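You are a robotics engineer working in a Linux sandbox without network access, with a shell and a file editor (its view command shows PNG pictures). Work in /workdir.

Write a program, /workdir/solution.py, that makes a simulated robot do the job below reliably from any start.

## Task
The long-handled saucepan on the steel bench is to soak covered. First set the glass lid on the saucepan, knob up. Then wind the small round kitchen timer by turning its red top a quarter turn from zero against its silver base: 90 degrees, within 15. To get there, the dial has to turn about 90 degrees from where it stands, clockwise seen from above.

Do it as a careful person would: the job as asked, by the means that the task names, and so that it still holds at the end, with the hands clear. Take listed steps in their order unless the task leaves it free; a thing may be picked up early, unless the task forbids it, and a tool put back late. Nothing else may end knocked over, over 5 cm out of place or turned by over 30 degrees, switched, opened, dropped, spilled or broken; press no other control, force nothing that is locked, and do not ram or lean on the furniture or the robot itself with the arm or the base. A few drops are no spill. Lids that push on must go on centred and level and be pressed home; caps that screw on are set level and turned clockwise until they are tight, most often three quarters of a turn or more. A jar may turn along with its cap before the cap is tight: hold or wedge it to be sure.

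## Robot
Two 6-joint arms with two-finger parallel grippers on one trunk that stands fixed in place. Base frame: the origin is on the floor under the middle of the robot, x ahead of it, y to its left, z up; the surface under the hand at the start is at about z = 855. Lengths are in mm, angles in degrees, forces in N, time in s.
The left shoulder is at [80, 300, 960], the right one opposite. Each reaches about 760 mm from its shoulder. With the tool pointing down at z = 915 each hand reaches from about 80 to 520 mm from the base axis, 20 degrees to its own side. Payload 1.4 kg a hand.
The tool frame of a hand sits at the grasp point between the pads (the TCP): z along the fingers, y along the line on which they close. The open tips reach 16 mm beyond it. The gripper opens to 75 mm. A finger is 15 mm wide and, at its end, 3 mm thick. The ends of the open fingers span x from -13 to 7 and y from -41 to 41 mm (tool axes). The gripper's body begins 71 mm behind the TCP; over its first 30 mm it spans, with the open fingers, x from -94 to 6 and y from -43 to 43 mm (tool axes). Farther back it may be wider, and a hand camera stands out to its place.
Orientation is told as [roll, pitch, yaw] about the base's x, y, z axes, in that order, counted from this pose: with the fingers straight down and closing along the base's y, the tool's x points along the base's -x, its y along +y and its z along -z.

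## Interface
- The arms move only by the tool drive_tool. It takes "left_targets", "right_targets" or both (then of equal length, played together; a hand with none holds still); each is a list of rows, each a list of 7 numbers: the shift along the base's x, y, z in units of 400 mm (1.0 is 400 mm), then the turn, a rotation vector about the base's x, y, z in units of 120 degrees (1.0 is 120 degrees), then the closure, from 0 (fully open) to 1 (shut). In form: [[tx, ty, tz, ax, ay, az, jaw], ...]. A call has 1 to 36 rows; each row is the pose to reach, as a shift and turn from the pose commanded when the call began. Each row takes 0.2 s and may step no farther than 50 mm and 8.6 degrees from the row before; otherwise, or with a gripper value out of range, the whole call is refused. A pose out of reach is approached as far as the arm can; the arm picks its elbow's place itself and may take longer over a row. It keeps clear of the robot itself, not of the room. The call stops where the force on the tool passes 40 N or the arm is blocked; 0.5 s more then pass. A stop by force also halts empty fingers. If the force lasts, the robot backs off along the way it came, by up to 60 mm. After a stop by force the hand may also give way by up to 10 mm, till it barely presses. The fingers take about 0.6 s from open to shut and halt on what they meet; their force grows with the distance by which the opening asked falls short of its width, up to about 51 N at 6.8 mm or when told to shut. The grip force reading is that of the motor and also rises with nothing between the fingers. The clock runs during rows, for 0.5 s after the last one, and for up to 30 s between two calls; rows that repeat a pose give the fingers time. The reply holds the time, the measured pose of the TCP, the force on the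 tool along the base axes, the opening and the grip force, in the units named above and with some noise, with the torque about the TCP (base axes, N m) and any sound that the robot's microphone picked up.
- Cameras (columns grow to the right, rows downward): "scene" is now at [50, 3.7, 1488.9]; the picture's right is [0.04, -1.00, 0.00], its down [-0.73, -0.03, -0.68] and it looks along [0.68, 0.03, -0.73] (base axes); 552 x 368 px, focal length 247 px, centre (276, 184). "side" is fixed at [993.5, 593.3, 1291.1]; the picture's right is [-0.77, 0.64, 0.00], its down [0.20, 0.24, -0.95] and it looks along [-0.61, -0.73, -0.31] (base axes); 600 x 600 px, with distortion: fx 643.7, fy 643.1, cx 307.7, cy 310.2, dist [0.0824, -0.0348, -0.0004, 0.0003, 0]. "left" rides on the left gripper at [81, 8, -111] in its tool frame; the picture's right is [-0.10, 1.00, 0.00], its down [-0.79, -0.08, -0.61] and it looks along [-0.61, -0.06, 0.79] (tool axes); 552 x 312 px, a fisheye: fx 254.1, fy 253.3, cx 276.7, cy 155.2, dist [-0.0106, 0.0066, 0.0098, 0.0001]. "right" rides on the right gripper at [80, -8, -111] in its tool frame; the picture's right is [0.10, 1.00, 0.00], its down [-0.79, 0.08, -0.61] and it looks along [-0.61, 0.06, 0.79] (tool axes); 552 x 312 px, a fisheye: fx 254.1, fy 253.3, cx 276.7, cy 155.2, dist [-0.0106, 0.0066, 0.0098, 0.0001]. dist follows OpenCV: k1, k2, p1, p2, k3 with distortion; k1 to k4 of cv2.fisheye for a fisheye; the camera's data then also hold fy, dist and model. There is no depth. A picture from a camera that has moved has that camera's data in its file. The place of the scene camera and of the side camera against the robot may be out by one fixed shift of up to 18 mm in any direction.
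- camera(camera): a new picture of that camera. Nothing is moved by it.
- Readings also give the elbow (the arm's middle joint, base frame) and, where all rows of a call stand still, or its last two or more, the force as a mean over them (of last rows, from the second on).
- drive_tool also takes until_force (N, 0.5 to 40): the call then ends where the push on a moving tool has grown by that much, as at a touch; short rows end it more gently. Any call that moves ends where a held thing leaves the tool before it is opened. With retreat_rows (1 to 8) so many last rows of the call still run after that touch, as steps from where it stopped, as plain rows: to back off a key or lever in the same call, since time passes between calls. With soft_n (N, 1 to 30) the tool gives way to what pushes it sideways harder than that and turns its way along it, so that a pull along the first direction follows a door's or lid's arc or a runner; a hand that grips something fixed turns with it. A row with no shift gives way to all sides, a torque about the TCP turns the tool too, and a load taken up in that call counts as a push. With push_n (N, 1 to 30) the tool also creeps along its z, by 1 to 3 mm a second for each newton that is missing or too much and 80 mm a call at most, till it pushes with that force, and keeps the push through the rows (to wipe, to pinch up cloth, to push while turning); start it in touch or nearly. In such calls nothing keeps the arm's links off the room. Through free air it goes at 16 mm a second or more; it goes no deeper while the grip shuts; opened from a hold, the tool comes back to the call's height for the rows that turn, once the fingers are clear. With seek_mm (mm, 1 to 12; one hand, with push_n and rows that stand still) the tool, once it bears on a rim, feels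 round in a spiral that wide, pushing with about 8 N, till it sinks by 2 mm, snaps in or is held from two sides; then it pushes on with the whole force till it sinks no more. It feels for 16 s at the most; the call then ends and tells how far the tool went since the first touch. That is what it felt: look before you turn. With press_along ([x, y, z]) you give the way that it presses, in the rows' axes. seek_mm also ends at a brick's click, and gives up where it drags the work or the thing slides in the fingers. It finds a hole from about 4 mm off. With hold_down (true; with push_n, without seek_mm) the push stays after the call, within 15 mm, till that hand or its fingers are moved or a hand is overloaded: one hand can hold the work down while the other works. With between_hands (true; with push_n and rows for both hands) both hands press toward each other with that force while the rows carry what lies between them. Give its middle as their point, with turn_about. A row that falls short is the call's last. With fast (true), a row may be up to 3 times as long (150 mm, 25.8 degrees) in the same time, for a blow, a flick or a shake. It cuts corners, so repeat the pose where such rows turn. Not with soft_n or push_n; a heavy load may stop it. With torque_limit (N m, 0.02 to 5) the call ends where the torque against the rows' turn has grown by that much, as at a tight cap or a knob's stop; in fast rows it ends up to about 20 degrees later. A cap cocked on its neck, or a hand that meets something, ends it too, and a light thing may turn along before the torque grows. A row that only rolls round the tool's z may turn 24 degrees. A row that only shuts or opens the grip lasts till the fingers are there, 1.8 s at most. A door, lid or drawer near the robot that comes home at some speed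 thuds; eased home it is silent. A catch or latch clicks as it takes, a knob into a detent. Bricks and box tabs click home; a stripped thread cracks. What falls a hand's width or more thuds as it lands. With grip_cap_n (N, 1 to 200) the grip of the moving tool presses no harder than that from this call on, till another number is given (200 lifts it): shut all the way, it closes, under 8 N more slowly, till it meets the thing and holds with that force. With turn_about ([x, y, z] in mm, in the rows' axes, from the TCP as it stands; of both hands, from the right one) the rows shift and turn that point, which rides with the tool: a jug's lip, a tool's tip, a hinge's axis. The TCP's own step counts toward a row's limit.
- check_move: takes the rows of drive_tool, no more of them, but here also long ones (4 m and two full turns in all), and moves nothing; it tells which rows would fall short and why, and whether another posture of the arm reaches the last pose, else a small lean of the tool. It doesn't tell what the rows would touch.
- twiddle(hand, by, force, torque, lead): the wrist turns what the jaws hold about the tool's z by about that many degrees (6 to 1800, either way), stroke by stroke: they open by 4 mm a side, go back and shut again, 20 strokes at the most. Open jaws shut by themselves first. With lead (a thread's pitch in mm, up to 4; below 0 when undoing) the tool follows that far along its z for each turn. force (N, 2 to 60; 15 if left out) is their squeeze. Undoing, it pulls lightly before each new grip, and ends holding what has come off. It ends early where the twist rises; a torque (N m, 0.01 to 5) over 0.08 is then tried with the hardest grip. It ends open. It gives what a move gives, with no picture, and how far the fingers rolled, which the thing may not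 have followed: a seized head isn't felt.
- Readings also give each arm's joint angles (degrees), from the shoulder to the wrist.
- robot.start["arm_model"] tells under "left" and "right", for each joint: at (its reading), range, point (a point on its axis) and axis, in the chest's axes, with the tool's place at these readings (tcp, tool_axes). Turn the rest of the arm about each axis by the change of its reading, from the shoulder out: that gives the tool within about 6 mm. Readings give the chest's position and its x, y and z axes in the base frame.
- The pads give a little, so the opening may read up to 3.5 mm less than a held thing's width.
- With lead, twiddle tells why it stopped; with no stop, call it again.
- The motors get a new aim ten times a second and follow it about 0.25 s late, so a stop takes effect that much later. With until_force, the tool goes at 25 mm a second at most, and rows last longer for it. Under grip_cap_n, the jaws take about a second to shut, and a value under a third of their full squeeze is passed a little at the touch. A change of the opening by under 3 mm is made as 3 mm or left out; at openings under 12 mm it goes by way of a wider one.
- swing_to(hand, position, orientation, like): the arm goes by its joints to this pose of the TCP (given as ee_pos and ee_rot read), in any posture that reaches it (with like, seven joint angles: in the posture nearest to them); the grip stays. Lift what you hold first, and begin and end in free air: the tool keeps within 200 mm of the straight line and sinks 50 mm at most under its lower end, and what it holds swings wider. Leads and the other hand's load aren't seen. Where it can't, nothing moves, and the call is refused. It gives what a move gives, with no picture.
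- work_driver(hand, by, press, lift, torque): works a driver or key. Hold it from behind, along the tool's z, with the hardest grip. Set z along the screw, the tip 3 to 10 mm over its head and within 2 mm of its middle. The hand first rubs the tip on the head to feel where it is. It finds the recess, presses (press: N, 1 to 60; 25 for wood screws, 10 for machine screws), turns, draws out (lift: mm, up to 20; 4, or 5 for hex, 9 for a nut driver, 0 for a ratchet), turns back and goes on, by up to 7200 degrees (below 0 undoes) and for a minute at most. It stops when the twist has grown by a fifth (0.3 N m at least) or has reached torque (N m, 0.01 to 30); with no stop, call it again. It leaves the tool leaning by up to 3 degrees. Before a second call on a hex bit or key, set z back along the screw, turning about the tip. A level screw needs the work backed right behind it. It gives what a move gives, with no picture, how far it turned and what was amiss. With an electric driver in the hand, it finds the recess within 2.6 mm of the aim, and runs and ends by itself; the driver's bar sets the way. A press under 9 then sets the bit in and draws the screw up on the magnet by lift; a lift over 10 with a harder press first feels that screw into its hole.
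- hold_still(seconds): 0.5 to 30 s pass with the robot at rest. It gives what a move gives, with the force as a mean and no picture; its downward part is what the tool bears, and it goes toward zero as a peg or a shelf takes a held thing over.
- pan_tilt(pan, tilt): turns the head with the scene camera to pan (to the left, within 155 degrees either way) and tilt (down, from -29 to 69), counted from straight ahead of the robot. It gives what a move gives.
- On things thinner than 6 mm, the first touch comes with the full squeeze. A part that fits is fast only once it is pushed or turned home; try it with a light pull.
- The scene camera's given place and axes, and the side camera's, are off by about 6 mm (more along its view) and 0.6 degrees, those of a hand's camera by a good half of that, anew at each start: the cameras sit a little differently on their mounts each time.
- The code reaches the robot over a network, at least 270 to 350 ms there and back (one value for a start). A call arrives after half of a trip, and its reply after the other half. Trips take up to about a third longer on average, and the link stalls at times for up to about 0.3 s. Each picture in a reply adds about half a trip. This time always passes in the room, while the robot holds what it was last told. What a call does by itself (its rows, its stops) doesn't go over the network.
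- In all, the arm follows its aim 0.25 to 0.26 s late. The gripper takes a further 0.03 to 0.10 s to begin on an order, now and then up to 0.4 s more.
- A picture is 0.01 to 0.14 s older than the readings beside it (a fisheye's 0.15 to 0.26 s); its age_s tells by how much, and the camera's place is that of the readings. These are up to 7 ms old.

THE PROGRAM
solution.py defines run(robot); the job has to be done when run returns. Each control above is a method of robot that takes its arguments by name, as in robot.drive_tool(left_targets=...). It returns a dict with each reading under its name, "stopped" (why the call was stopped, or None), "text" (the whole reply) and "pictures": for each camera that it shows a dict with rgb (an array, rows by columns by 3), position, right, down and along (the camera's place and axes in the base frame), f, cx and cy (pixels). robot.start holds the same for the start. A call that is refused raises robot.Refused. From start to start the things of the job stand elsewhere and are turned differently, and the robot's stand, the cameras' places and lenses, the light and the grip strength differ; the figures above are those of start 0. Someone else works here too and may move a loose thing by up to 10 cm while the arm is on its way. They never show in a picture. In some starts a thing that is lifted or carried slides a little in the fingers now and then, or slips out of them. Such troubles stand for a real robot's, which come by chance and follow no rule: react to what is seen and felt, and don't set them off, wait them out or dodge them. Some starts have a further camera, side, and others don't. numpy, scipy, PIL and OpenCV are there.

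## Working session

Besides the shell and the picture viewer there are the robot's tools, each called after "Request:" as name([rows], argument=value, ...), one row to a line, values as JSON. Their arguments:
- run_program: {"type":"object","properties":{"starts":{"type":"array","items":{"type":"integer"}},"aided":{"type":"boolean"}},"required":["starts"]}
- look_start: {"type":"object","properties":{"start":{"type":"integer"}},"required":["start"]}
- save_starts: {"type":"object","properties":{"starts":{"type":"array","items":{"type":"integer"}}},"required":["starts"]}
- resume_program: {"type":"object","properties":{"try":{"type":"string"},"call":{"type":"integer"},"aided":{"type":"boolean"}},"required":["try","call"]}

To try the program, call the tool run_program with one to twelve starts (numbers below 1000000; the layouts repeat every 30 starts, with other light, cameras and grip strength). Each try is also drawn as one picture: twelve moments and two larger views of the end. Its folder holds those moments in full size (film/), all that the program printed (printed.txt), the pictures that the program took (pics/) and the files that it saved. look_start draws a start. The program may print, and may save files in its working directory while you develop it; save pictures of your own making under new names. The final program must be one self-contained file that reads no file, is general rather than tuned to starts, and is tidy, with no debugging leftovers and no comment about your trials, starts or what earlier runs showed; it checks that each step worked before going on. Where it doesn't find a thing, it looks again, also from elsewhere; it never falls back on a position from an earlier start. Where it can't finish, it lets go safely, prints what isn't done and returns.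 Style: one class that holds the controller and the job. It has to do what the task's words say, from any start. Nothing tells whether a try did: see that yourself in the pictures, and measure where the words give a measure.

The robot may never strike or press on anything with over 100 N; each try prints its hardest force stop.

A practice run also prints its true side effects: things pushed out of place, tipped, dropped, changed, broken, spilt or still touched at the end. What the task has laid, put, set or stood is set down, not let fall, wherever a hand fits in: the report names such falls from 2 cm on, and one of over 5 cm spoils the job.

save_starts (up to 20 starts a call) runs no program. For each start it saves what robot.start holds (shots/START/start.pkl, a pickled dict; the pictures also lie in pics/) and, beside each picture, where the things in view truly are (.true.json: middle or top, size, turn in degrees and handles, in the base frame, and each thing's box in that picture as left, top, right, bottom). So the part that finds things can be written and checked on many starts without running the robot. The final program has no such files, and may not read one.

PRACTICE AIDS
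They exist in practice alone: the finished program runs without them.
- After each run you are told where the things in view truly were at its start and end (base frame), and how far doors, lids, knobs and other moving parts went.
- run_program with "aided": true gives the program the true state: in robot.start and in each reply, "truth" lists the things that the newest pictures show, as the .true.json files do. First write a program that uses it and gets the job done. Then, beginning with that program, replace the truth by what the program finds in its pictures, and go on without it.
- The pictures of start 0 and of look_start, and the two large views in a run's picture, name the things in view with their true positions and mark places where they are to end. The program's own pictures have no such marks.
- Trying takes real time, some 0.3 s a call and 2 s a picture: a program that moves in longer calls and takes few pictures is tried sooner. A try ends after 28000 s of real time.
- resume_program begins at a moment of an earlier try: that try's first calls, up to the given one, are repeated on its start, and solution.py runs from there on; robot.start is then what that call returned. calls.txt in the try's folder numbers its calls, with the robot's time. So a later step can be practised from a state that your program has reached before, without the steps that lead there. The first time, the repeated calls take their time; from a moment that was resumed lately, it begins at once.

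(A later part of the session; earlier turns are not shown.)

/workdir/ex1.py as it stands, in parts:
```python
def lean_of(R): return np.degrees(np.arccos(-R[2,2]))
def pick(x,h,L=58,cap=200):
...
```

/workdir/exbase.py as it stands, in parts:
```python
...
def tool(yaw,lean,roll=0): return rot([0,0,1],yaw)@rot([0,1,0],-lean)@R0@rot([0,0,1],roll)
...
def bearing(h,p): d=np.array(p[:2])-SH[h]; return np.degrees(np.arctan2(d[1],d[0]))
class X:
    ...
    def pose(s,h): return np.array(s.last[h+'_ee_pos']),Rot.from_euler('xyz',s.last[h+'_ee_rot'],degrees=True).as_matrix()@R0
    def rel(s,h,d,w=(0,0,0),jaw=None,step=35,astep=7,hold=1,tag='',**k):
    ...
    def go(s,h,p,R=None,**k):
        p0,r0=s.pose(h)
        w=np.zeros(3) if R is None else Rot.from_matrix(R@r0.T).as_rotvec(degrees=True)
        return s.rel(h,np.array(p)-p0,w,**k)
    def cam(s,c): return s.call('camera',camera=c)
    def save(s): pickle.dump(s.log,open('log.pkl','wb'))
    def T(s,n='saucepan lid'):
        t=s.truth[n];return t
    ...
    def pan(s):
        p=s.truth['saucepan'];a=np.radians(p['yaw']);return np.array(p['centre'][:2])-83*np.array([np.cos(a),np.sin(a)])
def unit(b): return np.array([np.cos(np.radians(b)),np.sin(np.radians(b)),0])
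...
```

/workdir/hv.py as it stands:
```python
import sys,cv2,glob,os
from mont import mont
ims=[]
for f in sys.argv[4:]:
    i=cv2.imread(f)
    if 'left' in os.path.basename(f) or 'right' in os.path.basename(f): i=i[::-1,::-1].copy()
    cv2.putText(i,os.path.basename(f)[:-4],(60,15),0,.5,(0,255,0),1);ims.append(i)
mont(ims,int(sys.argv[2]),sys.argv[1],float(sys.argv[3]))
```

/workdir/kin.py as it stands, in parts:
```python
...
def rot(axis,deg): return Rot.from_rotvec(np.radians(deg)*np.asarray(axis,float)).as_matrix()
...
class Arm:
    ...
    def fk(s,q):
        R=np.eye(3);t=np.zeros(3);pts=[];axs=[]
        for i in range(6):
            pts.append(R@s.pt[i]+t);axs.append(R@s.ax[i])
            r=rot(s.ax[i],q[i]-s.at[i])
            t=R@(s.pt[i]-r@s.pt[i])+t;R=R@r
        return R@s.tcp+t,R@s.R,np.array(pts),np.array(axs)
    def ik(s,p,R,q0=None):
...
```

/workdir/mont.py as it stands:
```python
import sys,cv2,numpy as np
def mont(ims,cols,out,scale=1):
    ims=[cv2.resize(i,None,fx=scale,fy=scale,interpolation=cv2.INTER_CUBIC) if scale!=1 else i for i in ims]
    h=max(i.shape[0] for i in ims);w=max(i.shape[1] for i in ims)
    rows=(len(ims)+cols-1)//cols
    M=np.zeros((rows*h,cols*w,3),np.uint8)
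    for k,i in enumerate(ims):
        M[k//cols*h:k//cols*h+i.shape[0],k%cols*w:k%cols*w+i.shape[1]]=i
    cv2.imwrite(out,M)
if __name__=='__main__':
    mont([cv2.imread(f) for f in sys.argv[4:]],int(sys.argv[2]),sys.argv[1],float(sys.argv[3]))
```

```bash
cd /workdir; ls runs/007_start16/pics runs/006_start4/pics | grep png | tr '\n' ' '; grep -E "OPEN" runs/007_start16/printed.txt | cut -c1-110; python3 hv.py v/a.png 3 1.15 $(ls runs/007_start16/pics/*right.png | head -9)
```

```text
000_left.png 000_right.png 000_scene.png 000_side.png 002_scene.png 005_left.png 021_left.png 000_left.png 000_right.png 000_scene.png 000_side.png 002_scene.png 005_right.png 015_right.png 024_right.png 025_scene.png 038_right.png 039_scene.png 052_right.png 054_scene.png 067_right.png 068_scene.png 081_right.png 082_scene.png 095_right.png 096_scene.png 109_right.png 110_scene.png    TRUTH OPEN lid [584.0, 54.0, 971.0] tilt 0 yaw -73.0 knob [584.0, 54.0, 994.0] [941.0, 1001.0] pan [582.0, 
   TRUTH OPEN lid [585.0, 56.0, 970.0] tilt 0 yaw -74.0 knob [585.0, 56.0, 994.0] [941.0, 1000.0] pan [583.0, 
   TRUTH OPEN lid [586.0, 68.0, 974.0] tilt 6 yaw -75.0 knob [586.0, 66.0, 997.0] [933.0, 1015.0] pan [581.0, 
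   TRUTH OPEN lid [595.0, 46.0, 974.0] tilt 7 yaw -77.0 knob [593.0, 48.0, 997.0] [930.0, 1019.0] pan [581.0, 
   TRUTH OPEN lid [592.0, 62.0, 974.0] tilt 3 yaw -77.0 knob [591.0, 61.0, 997.0] [940.0, 1007.0] pan [583.0, 
   TRUTH OPEN lid [582.0, 57.0, 973.0] tilt 3 yaw -79.0 knob [583.0, 58.0, 997.0] [939.0, 1008.0] pan [583.0, 
   TRUTH OPEN lid [602.0, 64.0, 974.0] tilt 9 yaw -80.0 knob [599.0, 63.0, 997.0] [929.0, 1019.0] pan [583.0, 
```

View /workdir/v/a.png

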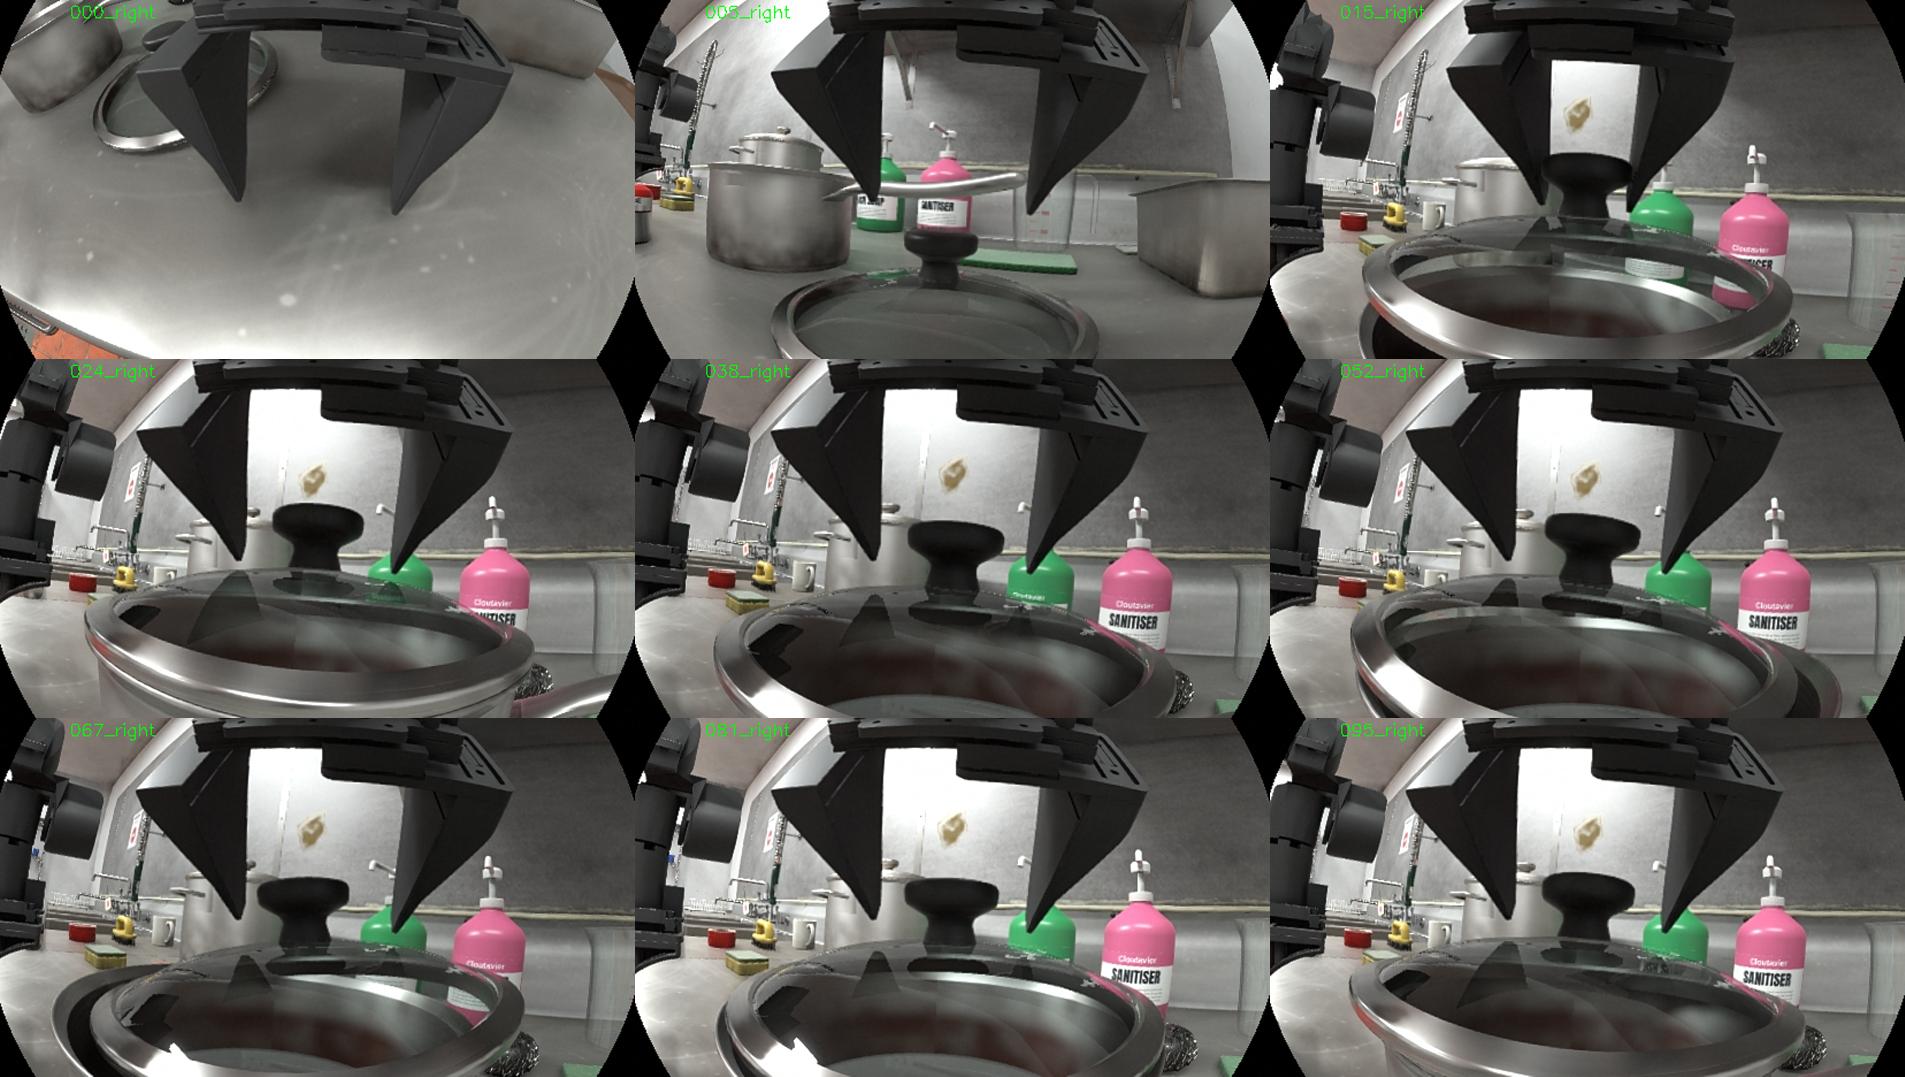

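```bash
cd /workdir; python3 - <<'E'
s=open('ex1.py').read()
s=s[:s.index('def run')]
open('exp.py','w').write(s)
E
cat > ex2.py <<'E'
def run(robot):
    x=X(robot);h='right'
    def off():
        l=x.T();d=np.r_[np.array(l['centre'][:2])-x.pan(),0];k=np.array(l['handles'][0])-x.pose(h)[0]
        return f"rad {d@u:.1f} lat {d@v:.1f} z {l['centre'][2]} tilt {l['tilt']} pan {x.pan()} lean {lean_of(x.pose(h)[1])-L0:.1f} k {np.array([k@u,k@v,k[2]])}"
    res=[];L=60
    try:
        x.rel('right',[0,0,70]);x.rel('left',[0,0,90])
        c=np.r_[x.pan(),948];bl=bearing('left',c)
        x.go('left',c-160*unit(bl)+[0,0,125],tool(bl,42));x.cam('left');x.cam('scene')
        pick(x,h,L)
        L0=L
        c=np.r_[x.pan(),1035];b=bearing(h,c);u=unit(b);v=unit(b+90)
        x.go(h,c,tool(b,L))
        for r,l in ((0,0),(0,5),(0,-5),(-4,3),(4,-3),(-4,-3),(4,3),(0,8)):
            o=(r-5)*u+l*v
            for i in range(3):
                if x.last[h+'_width']<30: return
                x.rel(h,np.r_[x.pan()+o[:2]-x.T()['centre'][:2],1012-8*i-x.T()['centre'][2]],(lean_of(x.pose(h)[1])-L0+4)*v)
            print('   HOVER',r,l,off());x.cam('left')
            lag=0
            for i in range(14):
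                z0=x.pose(h)[0][2]
                if x.T()['centre'][2]>984: d=np.r_[.7*(x.pan()+o[:2]-x.T()['centre'][:2]),-6];lag=0
                else: d=(2.5*u if lag>3 else 0)+np.array([0,0,-6])
                x.rel(h,d,step=3);lag+=6+x.pose(h)[0][2]-z0
                print('   DOWN',round(lag),off())
                if lag>26:break
            x.rel(h,[0,0,0],jaw=0,hold=3);print('   OPEN',r,l,off());x.cam('left');x.cam('scene')
            k=np.array(x.T()['handles'][0])
            x.go(h,k,tool(b,L));x.go(h,k,tool(b,L))
            x.rel(h,[0,0,0],jaw=1,hold=2,grip_cap_n=200)
            L0=lean_of(x.pose(h)[1])
            x.rel(h,[0,0,80],-2*x.pose(h)[1][:,1])
        x.rel(h,[0,0,-80],step=5);x.rel(h,[0,0,0],jaw=0,hold=3)
    finally:
        x.save()
        print(('.'*99+'\n')*30)
E
cat exbase.py exp.py ex2.py > solution.py
```

```text
(no output)
```

Request:
run_program(starts=[16], aided=true)

```text
start 16: the program ran to its end; ended at 209 s after 154 calls; force stops 0; side effects: none; picture: runs/011_start16/film.png
truly, at the start (base frame, mm): saucepan lid middle [520.0, -170.0, 884.0], turned -90.0 degrees; saucepan middle [580.0, -33.0, 904.0], turned -90.0 degrees; dial middle [427.0, 165.0, 903.0], turned to 0.0 degrees (shut 0.0, open 355.0); kitchen timer middle [427.0, 165.0, 872.0], turned 134.0 degrees; cutlery drawer middle [514.0, -425.0, 680.0], slid to 0.0 (shut 0.0, open 400.0); utensil drawer middle [519.0, 45.0, 704.0], slid to 0.0 (shut 0.0, open 400.0); carrot end middle [735.0, 275.0, 863.0], turned -10.0 degrees; sponge middle [620.0, 580.0, 871.0]; scouring pad middle [750.0, -190.0, 860.0], turned -90.0 degrees; steam pan middle [710.0, -510.0, 905.0], turned -90.0 degrees; carrot end middle [775.0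, 260.0, 863.0], turned -90.0 degrees; carrot end middle [800.0, 220.0, 863.0], turned -50.0 degrees
truly, at the end (base frame, mm): saucepan lid middle [567.0, 42.0, 974.0], turned -83.0 degrees; saucepan middle [575.0, -38.0, 904.0], turned -90.0 degrees; dial middle [427.0, 165.0, 903.0], turned to 0.0 degrees (shut 0.0, open 355.0); kitchen timer middle [427.0, 165.0, 872.0], turned 134.0 degrees; steel scourer middle [790.0, -50.0, 872.0], turned -90.0 degrees; utensil drawer middle [519.0, 45.0, 704.0], slid to 0.0 (shut 0.0, open 400.0); carrot end middle [735.0, 275.0, 863.0], turned -10.0 degrees; carrot end middle [800.0, 220.0, 863.0], turned -50.0 degrees; carrot end middle [775.0, 260.0, 863.0], turned -90.0 degrees; scouring pad middle [750.0, -190.0, 860.0], turned -90.0 degrees; sanitiser pump middle [931.0, -10.0, 1074.0], slid to -0.0 (shut 0.0, open 20.0); dish soap pump middle [931.0, 150.0, 1074.0], slid to -0.0 (shut 0.0, open 20.0); sanitiser bottle middle [950.0, -10.0, 947.0], turned -90.0 degrees; dish soap bottle middle [950.0, 150.0, 947.0], turned -90.0 degrees; measuring jug middle [900.0, -230.0, 927.0], turned -90.0 degrees
truly, parts that move: dial turns from 0 (shut) to 355 (open) degrees: 0 at the start, 0 to 0 on the way, 0 at the end; cutlery drawer slides from 0 (shut) to 400 (open) mm: 0 at the start, 0 to 0 on the way, 0 at the end; utensil drawer slides from 0 (shut) to 400 (open) mm: 0 at the start, 0 to 0 on the way, 0 at the end; towel drawer slides from 0 (shut) to 400 (open) mm: 0 at the start, 0 to 0 on the way, 0 at the end; sanitiser pump slides from 0 (shut) to 20 (open) mm: -0 at the start, -0 to -0 on the way, -0 at the end; dish soap pump slides from 0 (shut) to 20 (open) mm: -0 at the start, -0 to -0 on the way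, -0 at the end
..................................................................................................
...................................................................................................
...................................................................................................
...................................................................................................
...................................................................................................
...................................................................................................
...................................................................................................
...................................................................................................
...................................................................................................
...................................................................................................
...................................................................................................
...................................................................................................
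...................................................................................................
...................................................................................................
...................................................................................................
...................................................................................................
...................................................................................................
...................................................................................................
...................................................................................................
...................................................................................................
...................................................................................................
...................................................................................................
...................................................................................................
...................................................................................................
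...................................................................................................
```

```bash
cd /workdir; d=$(ls -d runs/* | tail -1); grep -E "^   |stopped" $d/printed.txt | cut -c1-110 | head -100; python3 hv.py v/a.png 3 1.15 $(ls $d/pics/*left.png | sed -n 2,10p)
```

```text
   TRUTH lift lid [507.0, -177.0, 888.0] tilt 3 yaw -90.0 knob [508.0, -176.0, 911.0] [853.0, 923.0] pan [580.
   TRUTH pull lid [445.0, -181.0, 889.0] tilt 4 yaw -90.0 knob [446.0, -180.0, 912.0] [852.0, 926.0] pan [580.
   TRUTH up lid [448.0, -180.0, 995.0] tilt 3 yaw -90.0 knob [449.0, -179.0, 1018.0] [959.0, 1032.0] pan [580.
   HOVER 0 0 rad -5.8 lat 0.3 z 986.0 tilt 7 pan [580.  50.] lean -4.9 k [-4.3 -7.3 -7.8]
   DOWN 3 rad -5.3 lat 1.1 z 983.0 tilt 7 pan [580.  50.] lean -4.5 k [-3.8 -7.2 -7.7]
   DOWN 4 rad -4.4 lat 0.6 z 978.0 tilt 7 pan [580.  50.] lean -4.6 k [-4.5 -7.9 -7.3]
   DOWN 9 rad -4.4 lat 0.6 z 977.0 tilt 7 pan [580.  50.] lean -4.4 k [-4.4 -7.8 -7.8]
   DOWN 15 rad -4.4 lat 0.6 z 977.0 tilt 6 pan [580.  50.] lean -4.3 k [-4.7 -7.3 -7.4]
   DOWN 20 rad -3.6 lat 0.0 z 978.0 tilt 6 pan [580.  50.] lean -3.8 k [-4.6 -6.7 -6.3]
   DOWN 27 rad -2.2 lat 0.3 z 978.0 tilt 5 pan [581.  51.] lean -3.3 k [-4.2 -7.3 -6.6]
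   OPEN 0 0 rad -5.6 lat -1.1 z 973.0 tilt 4 pan [581.  51.] lean 0.0 k [-17.9  -8.2 -20.7]
   HOVER 0 5 rad -4.5 lat 6.7 z 983.0 tilt 9 pan [582.4  51. ] lean -5.3 k [-2.4 -6.8 -6.7]
   DOWN 5 rad -4.5 lat 6.7 z 982.0 tilt 9 pan [582.4  51. ] lean -4.8 k [-2.2 -6.6 -6.8]
   DOWN 10 rad -4.5 lat 6.7 z 982.0 tilt 9 pan [582.4  51. ] lean -4.8 k [-2.3 -6.6 -6. ]
   DOWN 16 rad -3.4 lat 4.7 z 982.0 tilt 8 pan [582.4  53. ] lean -4.2 k [-2.3 -6.9 -5.8]
   DOWN 22 rad -1.2 lat 4.4 z 981.0 tilt 7 pan [582.4  53. ] lean -3.5 k [-2.9 -7.1 -6.5]
   DOWN 26 rad 2.1 lat 4.7 z 980.0 tilt 6 pan [583.9  53.9] lean -2.6 k [-3.1 -7.3 -6.2]
   OPEN 0 5 rad -1.3 lat -0.3 z 970.0 tilt 0 pan [583.9  53.9] lean -0.9 k [-13.4 -11.9 -20.4]
   HOVER 0 -5 rad -4.8 lat -6.4 z 979.0 tilt 6 pan [581.4  52. ] lean -5.3 k [-4.7 -5.5 -7. ]
   DOWN 5 rad -2.6 lat -6.7 z 978.0 tilt 5 pan [581.4  52. ] lean -4.4 k [-4.3 -5.4 -7.2]
   DOWN 11 rad -1.2 lat -6.4 z 978.0 tilt 4 pan [581.4  52. ] lean -4.0 k [-4.3 -5.5 -6.6]
   DOWN 17 rad 0.7 lat -5.3 z 978.0 tilt 4 pan [581.4  52. ] lean -3.7 k [-5.  -5.2 -6.7]
   DOWN 22 rad 1.8 lat -3.6 z 977.0 tilt 4 pan [581.4  52. ] lean -3.3 k [-4.5 -4.9 -5.8]
   DOWN 28 rad 2.7 lat -4.2 z 978.0 tilt 3 pan [581.4  52. ] lean -3.0 k [-4.9 -4.6 -5.8]
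   OPEN 0 -5 rad 0.2 lat 1.1 z 970.0 tilt 0 pan [582.4  52. ] lean 0.2 k [-17.   -0.  -22.6]
   HOVER -4 3 rad -6.7 lat 3.3 z 994.0 tilt 4 pan [580.4  50. ] lean -4.2 k [-4.5 -7.4 -7.8]
   DOWN -8 rad -8.9 lat 3.6 z 979.0 tilt 5 pan [580.4  50. ] lean -4.7 k [-4.1 -7.6 -8.4]
   DOWN -4 rad -7.6 lat 3.9 z 977.0 tilt 4 pan [580.4  50. ] lean -4.2 k [-5.1 -7.7 -8.4]
   DOWN 1 rad -6.2 lat 4.2 z 977.0 tilt 3 pan [580.4  50. ] lean -3.3 k [-4.3 -7.5 -8.1]
   DOWN 6 rad -4.5 lat 3.1 z 975.0 tilt 3 pan [580.4  50. ] lean -2.4 k [-4.2 -7.5 -7.9]
   DOWN 10 rad -3.7 lat 2.5 z 974.0 tilt 2 pan [580.4  50. ] lean -2.3 k [-4.1 -8.1 -7.1]
   DOWN 15 rad -1.5 lat 2.2 z 973.0 tilt 2 pan [580.4  50. ] lean -1.8 k [-4.5 -8.4 -7. ]
   DOWN 20 rad -1.5 lat 2.2 z 973.0 tilt 2 pan [580.4  50. ] lean -1.6 k [-4.1 -8.4 -7. ]
   DOWN 26 rad -0.6 lat 1.6 z 973.0 tilt 2 pan [580.4  50. ] lean -1.4 k [-4.4 -8.5 -6.3]
   DOWN 30 rad 0.8 lat 1.9 z 972.0 tilt 1 pan [582.4  51. ] lean -0.8 k [-4.9 -8.7 -6.3]
   OPEN -4 3 rad 0.2 lat 1.1 z 970.0 tilt 0 pan [582.4  51. ] lean 0.8 k [-10.7  -9.5 -11.5]
   HOVER 4 -3 rad -1.1 lat -5.3 z 980.0 tilt 5 pan [579.  49.] lean -5.4 k [-3.4 -7.1 -7.8]
   DOWN 4 rad -1.1 lat -5.3 z 977.0 tilt 5 pan [579.  49.] lean -4.9 k [-3.6 -6.9 -8. ]
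   DOWN 10 rad 0.3 lat -5.0 z 978.0 tilt 4 pan [579.  49.] lean -4.5 k [-3.7 -7.  -7.7]
   DOWN 16 rad 1.6 lat -4.7 z 978.0 tilt 4 pan [579.  49.] lean -4.3 k [-3.8 -6.2 -7.3]
   DOWN 22 rad 3.6 lat -3.6 z 978.0 tilt 3 pan [579.  49.] lean -3.7 k [-4.1 -5.7 -7.3]
   DOWN 27 rad 3.3 lat -2.2 z 978.0 tilt 3 pan [580.  49.] lean -3.5 k [-4.1 -5.1 -6.9]
   OPEN 4 -3 rad 0.0 lat 0.0 z 970.0 tilt 0 pan [580.  49.] lean 0.0 k [-18.7  -2.9 -24. ]
   HOVER -4 -3 rad -9.2 lat -4.7 z 992.0 tilt 4 pan [579.  48.] lean -4.5 k [-3.3 -5.8 -7.7]
   DOWN -2 rad -7.8 lat -4.4 z 984.0 tilt 4 pan [579.  48.] lean -4.5 k [-2.7 -6.  -7.1]
   DOWN -2 rad -7.8 lat -4.4 z 978.0 tilt 4 pan [579.  48.] lean -4.6 k [-3.3 -6.  -7.9]
   DOWN 1 rad -4.2 lat -4.4 z 975.0 tilt 3 pan [579.  48.] lean -3.6 k [-3.  -6.1 -8.1]
   DOWN 7 rad -2.2 lat -3.3 z 975.0 tilt 3 pan [579.  48.] lean -2.6 k [-2.5 -5.4 -7.4]
   DOWN 12 rad -0.8 lat -3.0 z 974.0 tilt 2 pan [579.  48.] lean -2.4 k [-3.1 -4.9 -7.6]
   DOWN 17 rad -0.3 lat -2.2 z 973.0 tilt 2 pan [579.  48.] lean -2.0 k [-2.9 -5.  -6.5]
   DOWN 22 rad 1.1 lat -1.9 z 973.0 tilt 2 pan [579.  48.] lean -1.9 k [-3.4 -5.3 -6.8]
   DOWN 27 rad 1.7 lat -1.1 z 973.0 tilt 2 pan [579.  48.] lean -1.8 k [-3.6 -4.8 -6.1]
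   OPEN -4 -3 rad 0.3 lat -1.4 z 971.0 tilt 0 pan [579.  48.] lean 0.1 k [-12.2  -4.8 -10.6]
   HOVER 4 3 rad -0.5 lat 2.8 z 987.0 tilt 5 pan [577.  45.] lean -5.0 k [-4.8 -7.3 -7.3]
   DOWN 0 rad -1.1 lat 1.9 z 981.0 tilt 5 pan [577.  45.] lean -5.2 k [-5.1 -7.2 -8.2]
   DOWN 2 rad -1.9 lat 2.5 z 978.0 tilt 5 pan [577.  45.] lean -4.9 k [-5.2 -8.3 -7.5]
   DOWN 7 rad 0.8 lat 3.0 z 976.0 tilt 4 pan [577.  45.] lean -4.0 k [-5.  -7.4 -8. ]
   DOWN 12 rad 1.7 lat 2.5 z 976.0 tilt 4 pan [577.  45.] lean -3.7 k [-5.2 -7.6 -6.9]
   DOWN 17 rad 1.9 lat 1.1 z 975.0 tilt 3 pan [577.  46.] lean -3.4 k [-5.5 -8.  -7.2]
   DOWN 22 rad 3.3 lat 1.4 z 975.0 tilt 3 pan [577.  46.] lean -3.2 k [-5.2 -8.2 -6.6]
   DOWN 28 rad 3.6 lat -0.0 z 975.0 tilt 3 pan [577.  47.] lean -3.1 k [-5.4 -7.5 -6. ]
   OPEN 4 3 rad 0.0 lat 0.0 z 970.0 tilt 0 pan [577.  47.] lean 0.3 k [-19.3  -8.7 -19.2]
   HOVER 0 8 rad -6.6 lat 11.7 z 981.0 tilt 5 pan [575.  45.] lean -5.4 k [-2.  -5.4 -8.4]
   DOWN 6 rad -3.0 lat 11.7 z 981.0 tilt 4 pan [575.  45.] lean -4.4 k [-2.6 -4.9 -8.1]
   DOWN 11 rad -1.6 lat 11.9 z 980.0 tilt 3 pan [575.  45.] lean -4.1 k [-1.8 -4.7 -8.6]
   DOWN 17 rad -0.8 lat 11.4 z 980.0 tilt 3 pan [575.  45.] lean -3.9 k [-1.4 -4.8 -7.4]
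   DOWN 22 rad 0.6 lat 8.0 z 980.0 tilt 3 pan [575.  46.] lean -3.4 k [-2.4 -6.5 -7.4]
   DOWN 28 rad 1.4 lat 7.5 z 980.0 tilt 2 pan [575.  46.] lean -3.1 k [-1.8 -7.3 -7.1]
   OPEN 0 8 rad -1.1 lat 5.6 z 974.0 tilt 3 pan [575.  46.] lean 0.1 k [-14.5 -11.1 -23.4]
```

View /workdir/v/a.png

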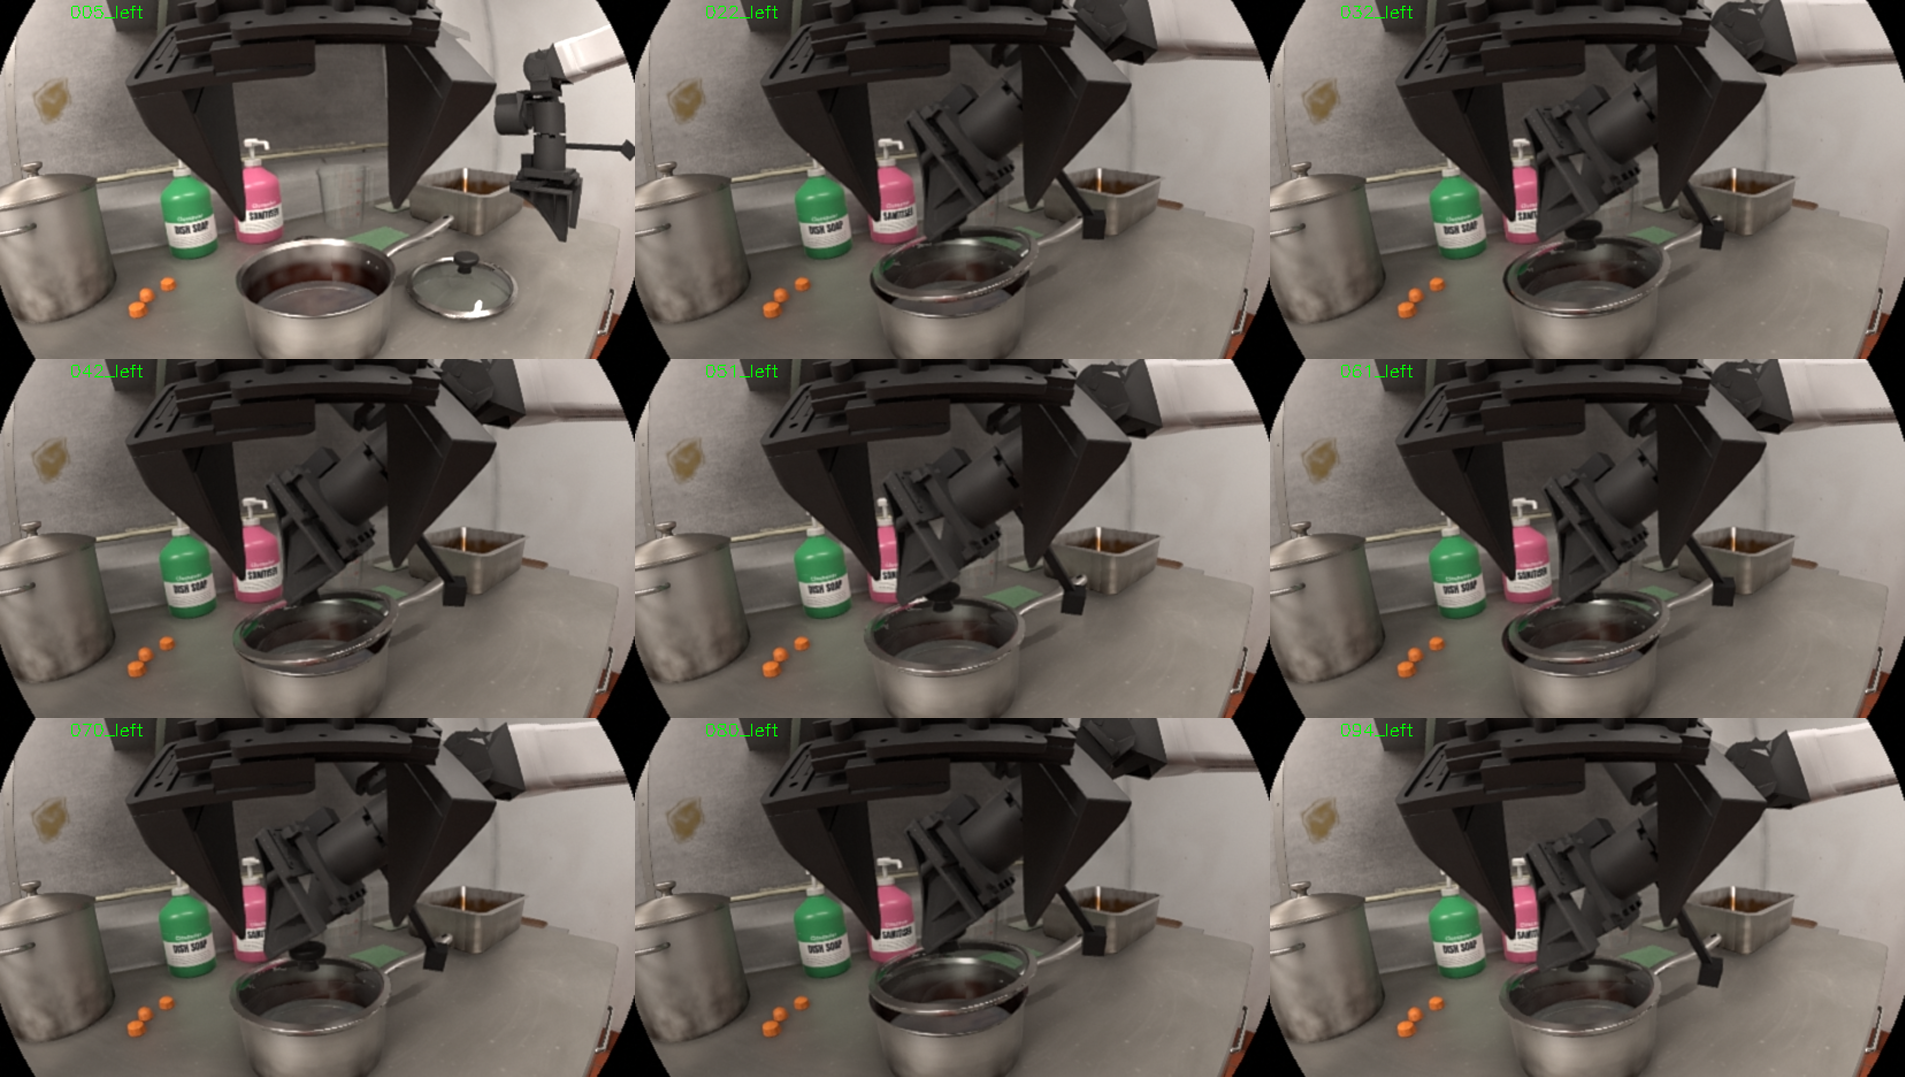

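```bash
cd /workdir; d=runs/011_start16/pics; python3 - <<'E'
import cv2,numpy as np
from mont import mont
d='runs/011_start16/pics/'
ims=[cv2.imread(d+f)[::-1,::-1][180:312,185:375] for f in('005_left.png','022_left.png','032_left.png','051_left.png')]
ims.append(cv2.imread(d+'005_left.png')[::-1,::-1][180:312,330:520])
ims.append(cv2.imread('runs/007_start16/pics/000_right.png')[::-1,::-1][10:142,60:250]) 
mont(ims,2,'v/a.png',4.5)
E
```

```text
(no output)
```

View /workdir/v/a.png

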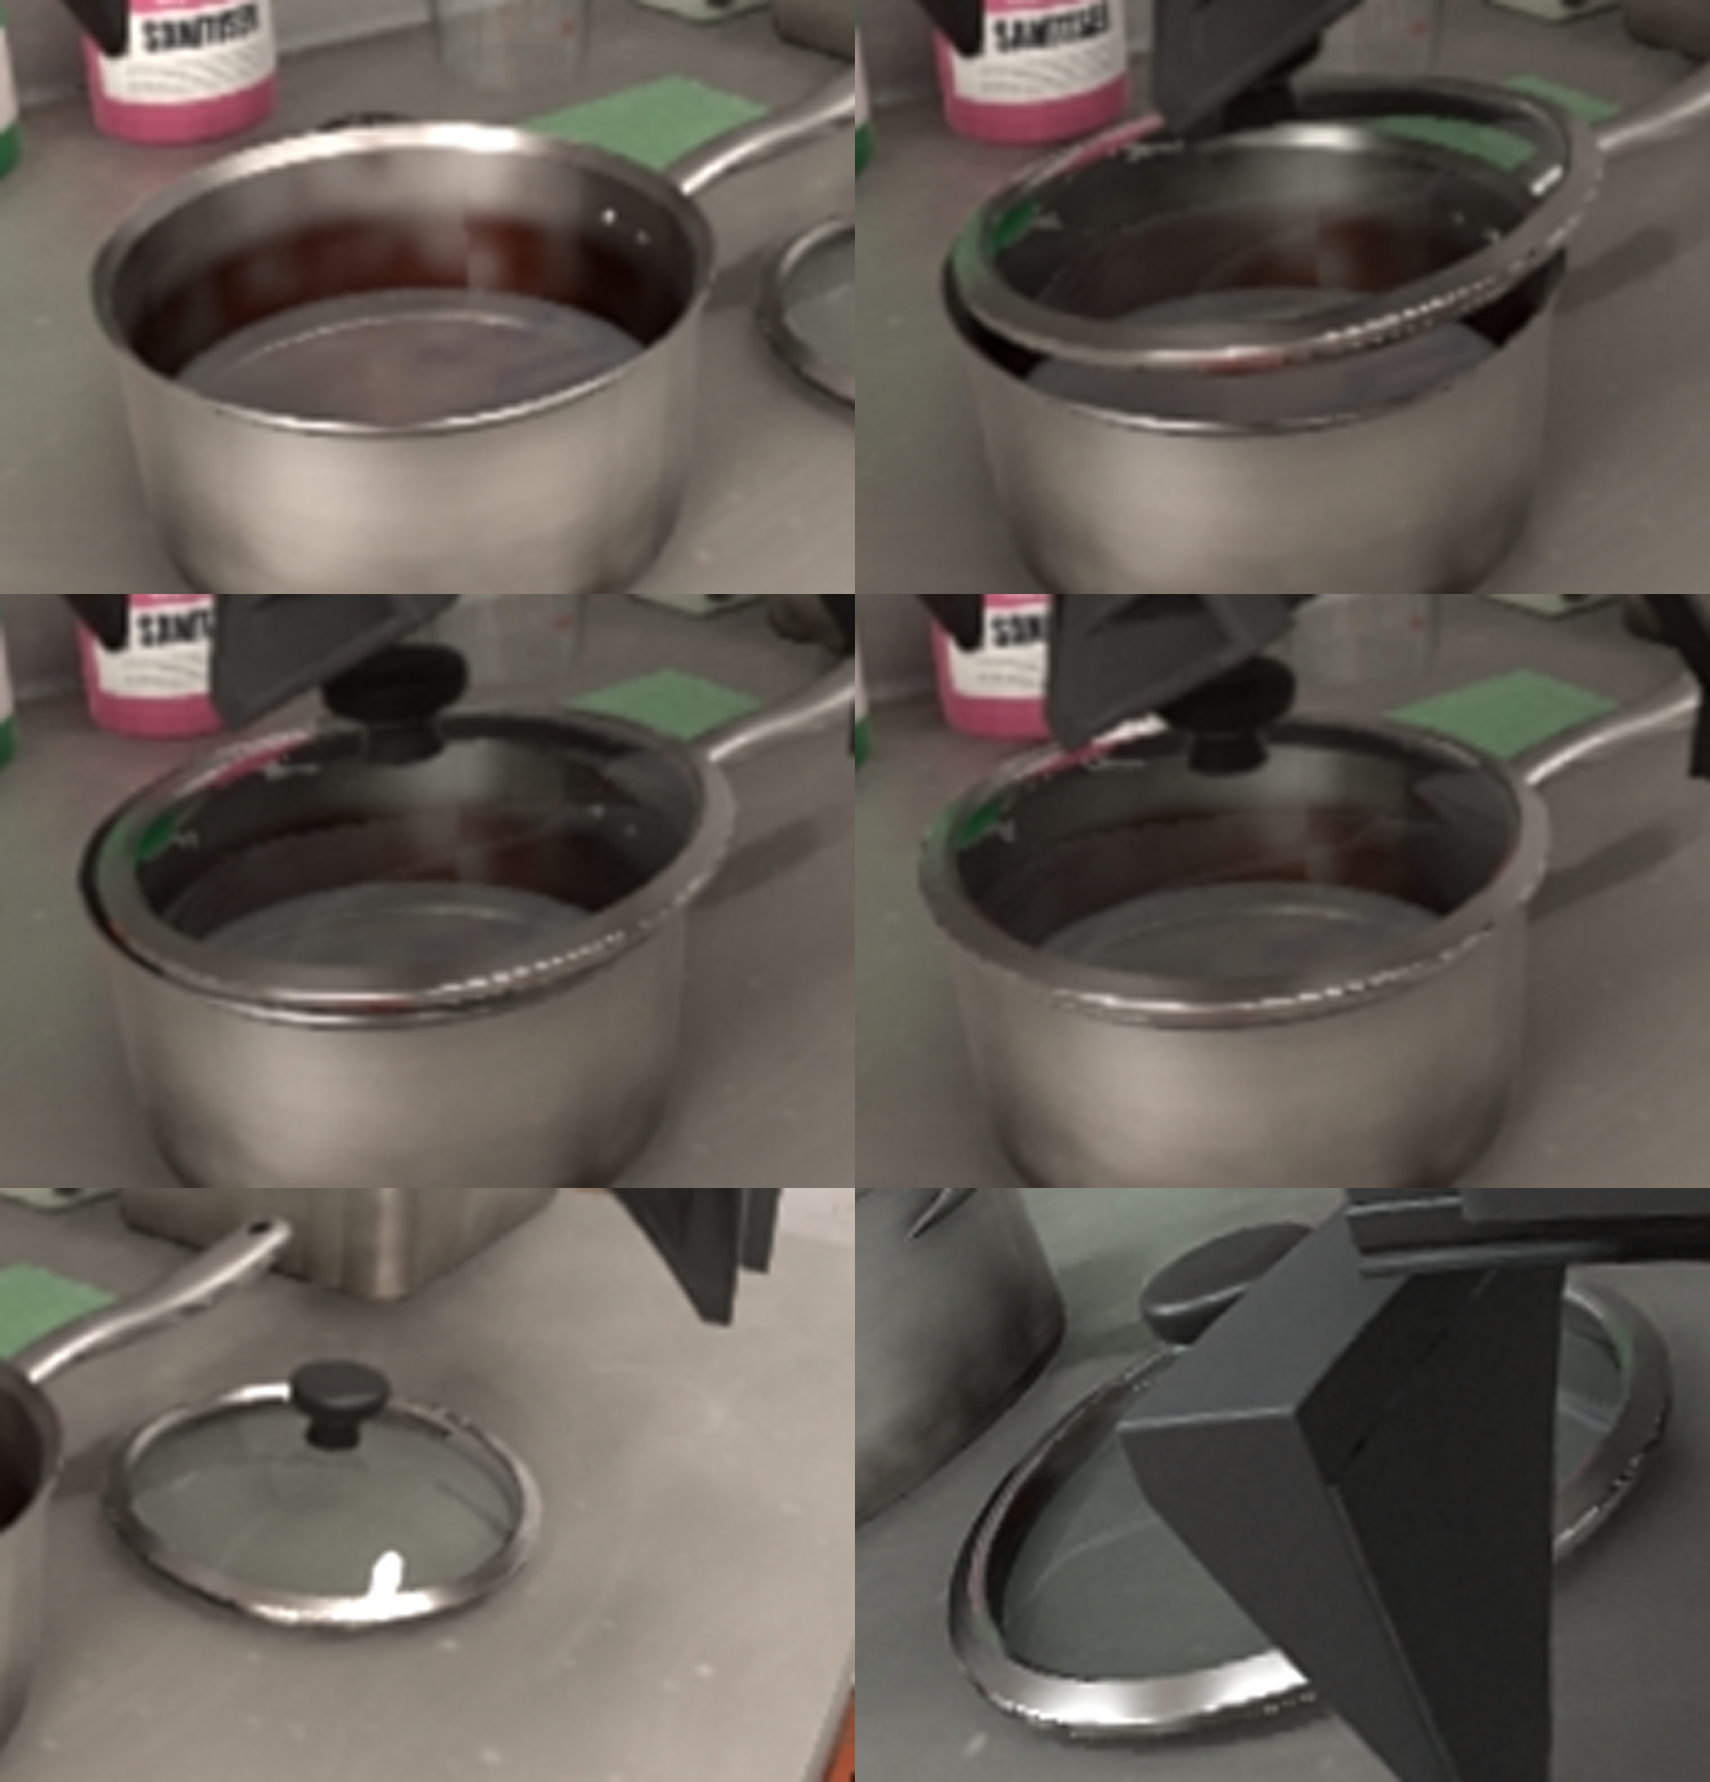

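```bash
cd /workdir; cat > t1.py <<'E'
from kin import *
import pickle
np.set_printoptions(precision=0,suppress=True,linewidth=200)
st=pickle.load(open('shots/0/start.pkl','rb'))
A={h:Arm(st['arm_model'][h],np.array([0,0,960.])) for h in('left','right')}
def best(a,p,R):
    r=[a.ik(p,R,q0) for q0 in (None,[0,20,120,-40,90,0],[0,30,100,-20,130,0],[0,30,100,-20,50,0])]
    return min(r,key=lambda t:round(t[1],0))
for x in (360,400,440,480):
  for y in (0,80):
    for z in (990,):
      for yaw in (0,-12):
        Y=rot([0,0,1],yaw)
        RL=Y@rot([1,0,0],-90)@tool(0,25)
        RR=Y@tool(90,90)
        ql,el=best(A['left'],np.array([x,y+25,z]),RL);qr,er=best(A['right'],np.array([x,y-25,z]),RR)
        print(x,y,z,yaw,ql,round(el),qr,round(er), A['right'].fk(qr)[2][[2,3,4]].round().tolist())
E
python3 t1.py
```

```text
360 0 990 0 [ 21.  17. 149. -76.  46.  90.] 0 [ 20.  12. 139. -61.  20.   0.] 0 [[129.0, -275.0, 1219.0], [290.0, -216.0, 1034.0], [360.0, -191.0, 1074.0]]
360 0 990 -12 [ 19.  22. 141. -72.  32.  90.] 0 [ 23.   6. 146. -62.  35.   0.] 0 [[103.0, -282.0, 1223.0], [257.0, -216.0, 1034.0], [325.0, -188.0, 1074.0]]
360 80 990 0 [  5.  14. 153. -77.  30.  90.] 0 [ 32.  18. 131. -58.  32.   0.] 0 [[145.0, -246.0, 1211.0], [297.0, -151.0, 1034.0], [360.0, -111.0, 1074.0]]
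360 80 990 -12 [  4.  19. 145. -74.  17.  90.] 0 [ 36.  13. 137. -60.  48.   0.] 0 [[125.0, -253.0, 1217.0], [265.0, -151.0, 1034.0], [325.0, -108.0, 1074.0]]
400 0 990 0 [ 19.  22. 140. -72.  44.  90.] 0 [ 18.  18. 130. -58.  18.   0.] 0 [[158.0, -269.0, 1211.0], [329.0, -214.0, 1034.0], [400.0, -191.0, 1074.0]]
400 0 990 -12 [ 17.  27. 131. -68.  30.  90.] 0 [ 20.  13. 138. -60.  32.   0.] 0 [[133.0, -273.0, 1218.0], [296.0, -213.0, 1034.0], [365.0, -188.0, 1073.0]]
400 80 990 0 [  5.  20. 144. -74.  30.  90.] 0 [ 29.  24. 122. -55.  29.   0.] 0 [[170.0, -239.0, 1202.0], [335.0, -147.0, 1034.0], [400.0, -111.0, 1074.0]]
400 80 990 -12 [  4.  25. 135. -70.  17.  90.] 0 [ 32.  19. 129. -58.  44.   0.] 0 [[150.0, -244.0, 1210.0], [303.0, -147.0, 1034.0], [365.0, -108.0, 1074.0]]
440 0 990 0 [ 17.  28. 130. -68.  42.  90.] 0 [ 16.  25. 120. -55.  16.   0.] 0 [[186.0, -264.0, 1200.0], [369.0, -212.0, 1034.0], [440.0, -191.0, 1074.0]]
440 0 990 -12 [ 15.  33. 121. -63.  28.  90.] 0 [ 18.  19. 128. -58.  30.   0.] 0 [[162.0, -267.0, 1209.0], [335.0, -211.0, 1034.0], [405.0, -188.0, 1074.0]]
440 80 990 0 [  4.  26. 134. -69.  29.  90.] 0 [ 26.  30. 112. -52.  26.   0.] 0 [[195.0, -233.0, 1189.0], [374.0, -144.0, 1034.0], [440.0, -111.0, 1074.0]]
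440 80 990 -12 [  3.  31. 124. -65.  16.  90.] 0 [ 29.  25. 120. -55.  41.   0.] 0 [[174.0, -236.0, 1200.0], [341.0, -144.0, 1034.0], [405.0, -108.0, 1074.0]]
480 0 990 0 [ 15.  33. 120. -63.  40.  90.] 0 [ 15.  31. 109. -51.  15.   0.] 0 [[213.0, -260.0, 1185.0], [408.0, -210.0, 1034.0], [480.0, -191.0, 1074.0]]
480 0 990 -12 [ 14.  38. 110. -58.  27.  90.] 0 [ 16.  26. 118. -54.  28.   0.] 0 [[190.0, -262.0, 1198.0], [374.0, -208.0, 1034.0], [445.0, -188.0, 1074.0]]
480 80 990 0 [  4.  31. 123. -65.  29.  90.] 0 [ 24.  36. 101. -47.  24.   0.] 0 [[220.0, -228.0, 1173.0], [412.0, -142.0, 1034.0], [480.0, -111.0, 1074.0]]
480 80 990 -12 [  3.  37. 113. -60.  16.  90.] 0 [ 27.  31. 110. -51.  39.   0.] 0 [[199.0, -230.0, 1186.0], [379.0, -141.0, 1034.0], [445.0, -108.0, 1074.0]]
```

```bash
cd /workdir; cat > ex3.py <<'E'
def run(robot):
    x=X(robot);h='left'
    def tm():
        c=np.array(x.truth['kitchen timer']['centre']);d=np.array(x.truth['dial']['centre']);a=(d-c)/np.linalg.norm(d-c)
        return c,a
    def sh(tag):
        c,a=tm();print('   TIMER',tag,c,(a*100).round(),x.truth['kitchen timer']['tilt'],'dial',x.truth['dial']['now'],'L',(c-x.pose('left')[0])@x.pose('left')[1],'R',(c-x.pose('right')[0])@x.pose('right')[1],x.last['left_width'],x.last['right_width'],x.last['t'])
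    try:
        x.rel('left',[0,0,90]);x.rel('right',[0,0,90]);x.cam('scene')
        c,a=tm();b=bearing(h,c);u=unit(b);L=25;RG=tool(b,L)
        x.go(h,c+[0,0,110]-45*u,RG);x.cam(h)
        c,a=tm()
        x.go(h,c+[0,0,70]-12*u,RG);x.cam(h)
        c,a=tm();g=c+[0,0,39]
        x.go(h,g+[0,0,8],RG);x.go(h,g,RG);x.cam(h)
        x.rel(h,[0,0,0],jaw=1,hold=2,grip_cap_n=40);sh('grip');x.cam(h)
        pg,RG=x.pose(h)
        x.rel(h,[0,0,70]-20*u);sh('lift')
        S=np.array([x.pan()[0]-190,50,1000]);Y=rot([0,0,1],-8)
        RL=Y@rot([1,0,0],-90)@rot([0,0,1],-b)@RG
        x.go(h,S+[0,30,15],RL);x.go(h,S+[0,30,0],RL);sh('station');x.cam(h)
        ax=x.pose(h)[1]@RG.T@[0,0,1];print(ax)
        c,a=tm();RR=Y@tool(90,90,-46)
        x.go('right',c-130*ax,RR);x.cam('right')
        x.go('right',c-60*ax,RR);x.go('right',c-60*ax,RR);x.cam('right');x.cam('left');x.cam('scene');x.cam('side');sh('near')
        c,a=tm()
        x.go('right',c-8*ax,RR);x.go('right',c-8*ax,RR);x.cam('right');x.cam('left');sh('in')
        x.rel('right',[0,0,0],jaw=1,hold=2,grip_cap_n=40);sh('grip2');x.cam('right');x.cam('left')
        for i in range(3):
            x.rel('right',[0,0,0],31*x.pose('right')[1][:,2]);sh('turn');x.cam('right');x.cam('left')
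        x.cam('side')
        x.rel('right',[0,0,0],jaw=0,hold=2);sh('open')
        x.rel('right',-110*ax);sh('away');x.cam('right')
        x.go(h,pg+[0,0,60]-20*u,RG);x.go(h,pg+[0,0,20],RG);sh('over');x.cam(h)
        for i in range(6): x.rel(h,[0,0,-6],step=3);sh('down')
        x.rel(h,[0,0,0],jaw=0,hold=2);sh('let go')
        x.rel(h,[0,0,70]-40*u);sh('end');x.cam(h)
    finally:
        x.save()
        print(('.'*9+'\n')*400)
E
cat exbase.py exp.py ex3.py > solution.py
```

```text
(no output)
```

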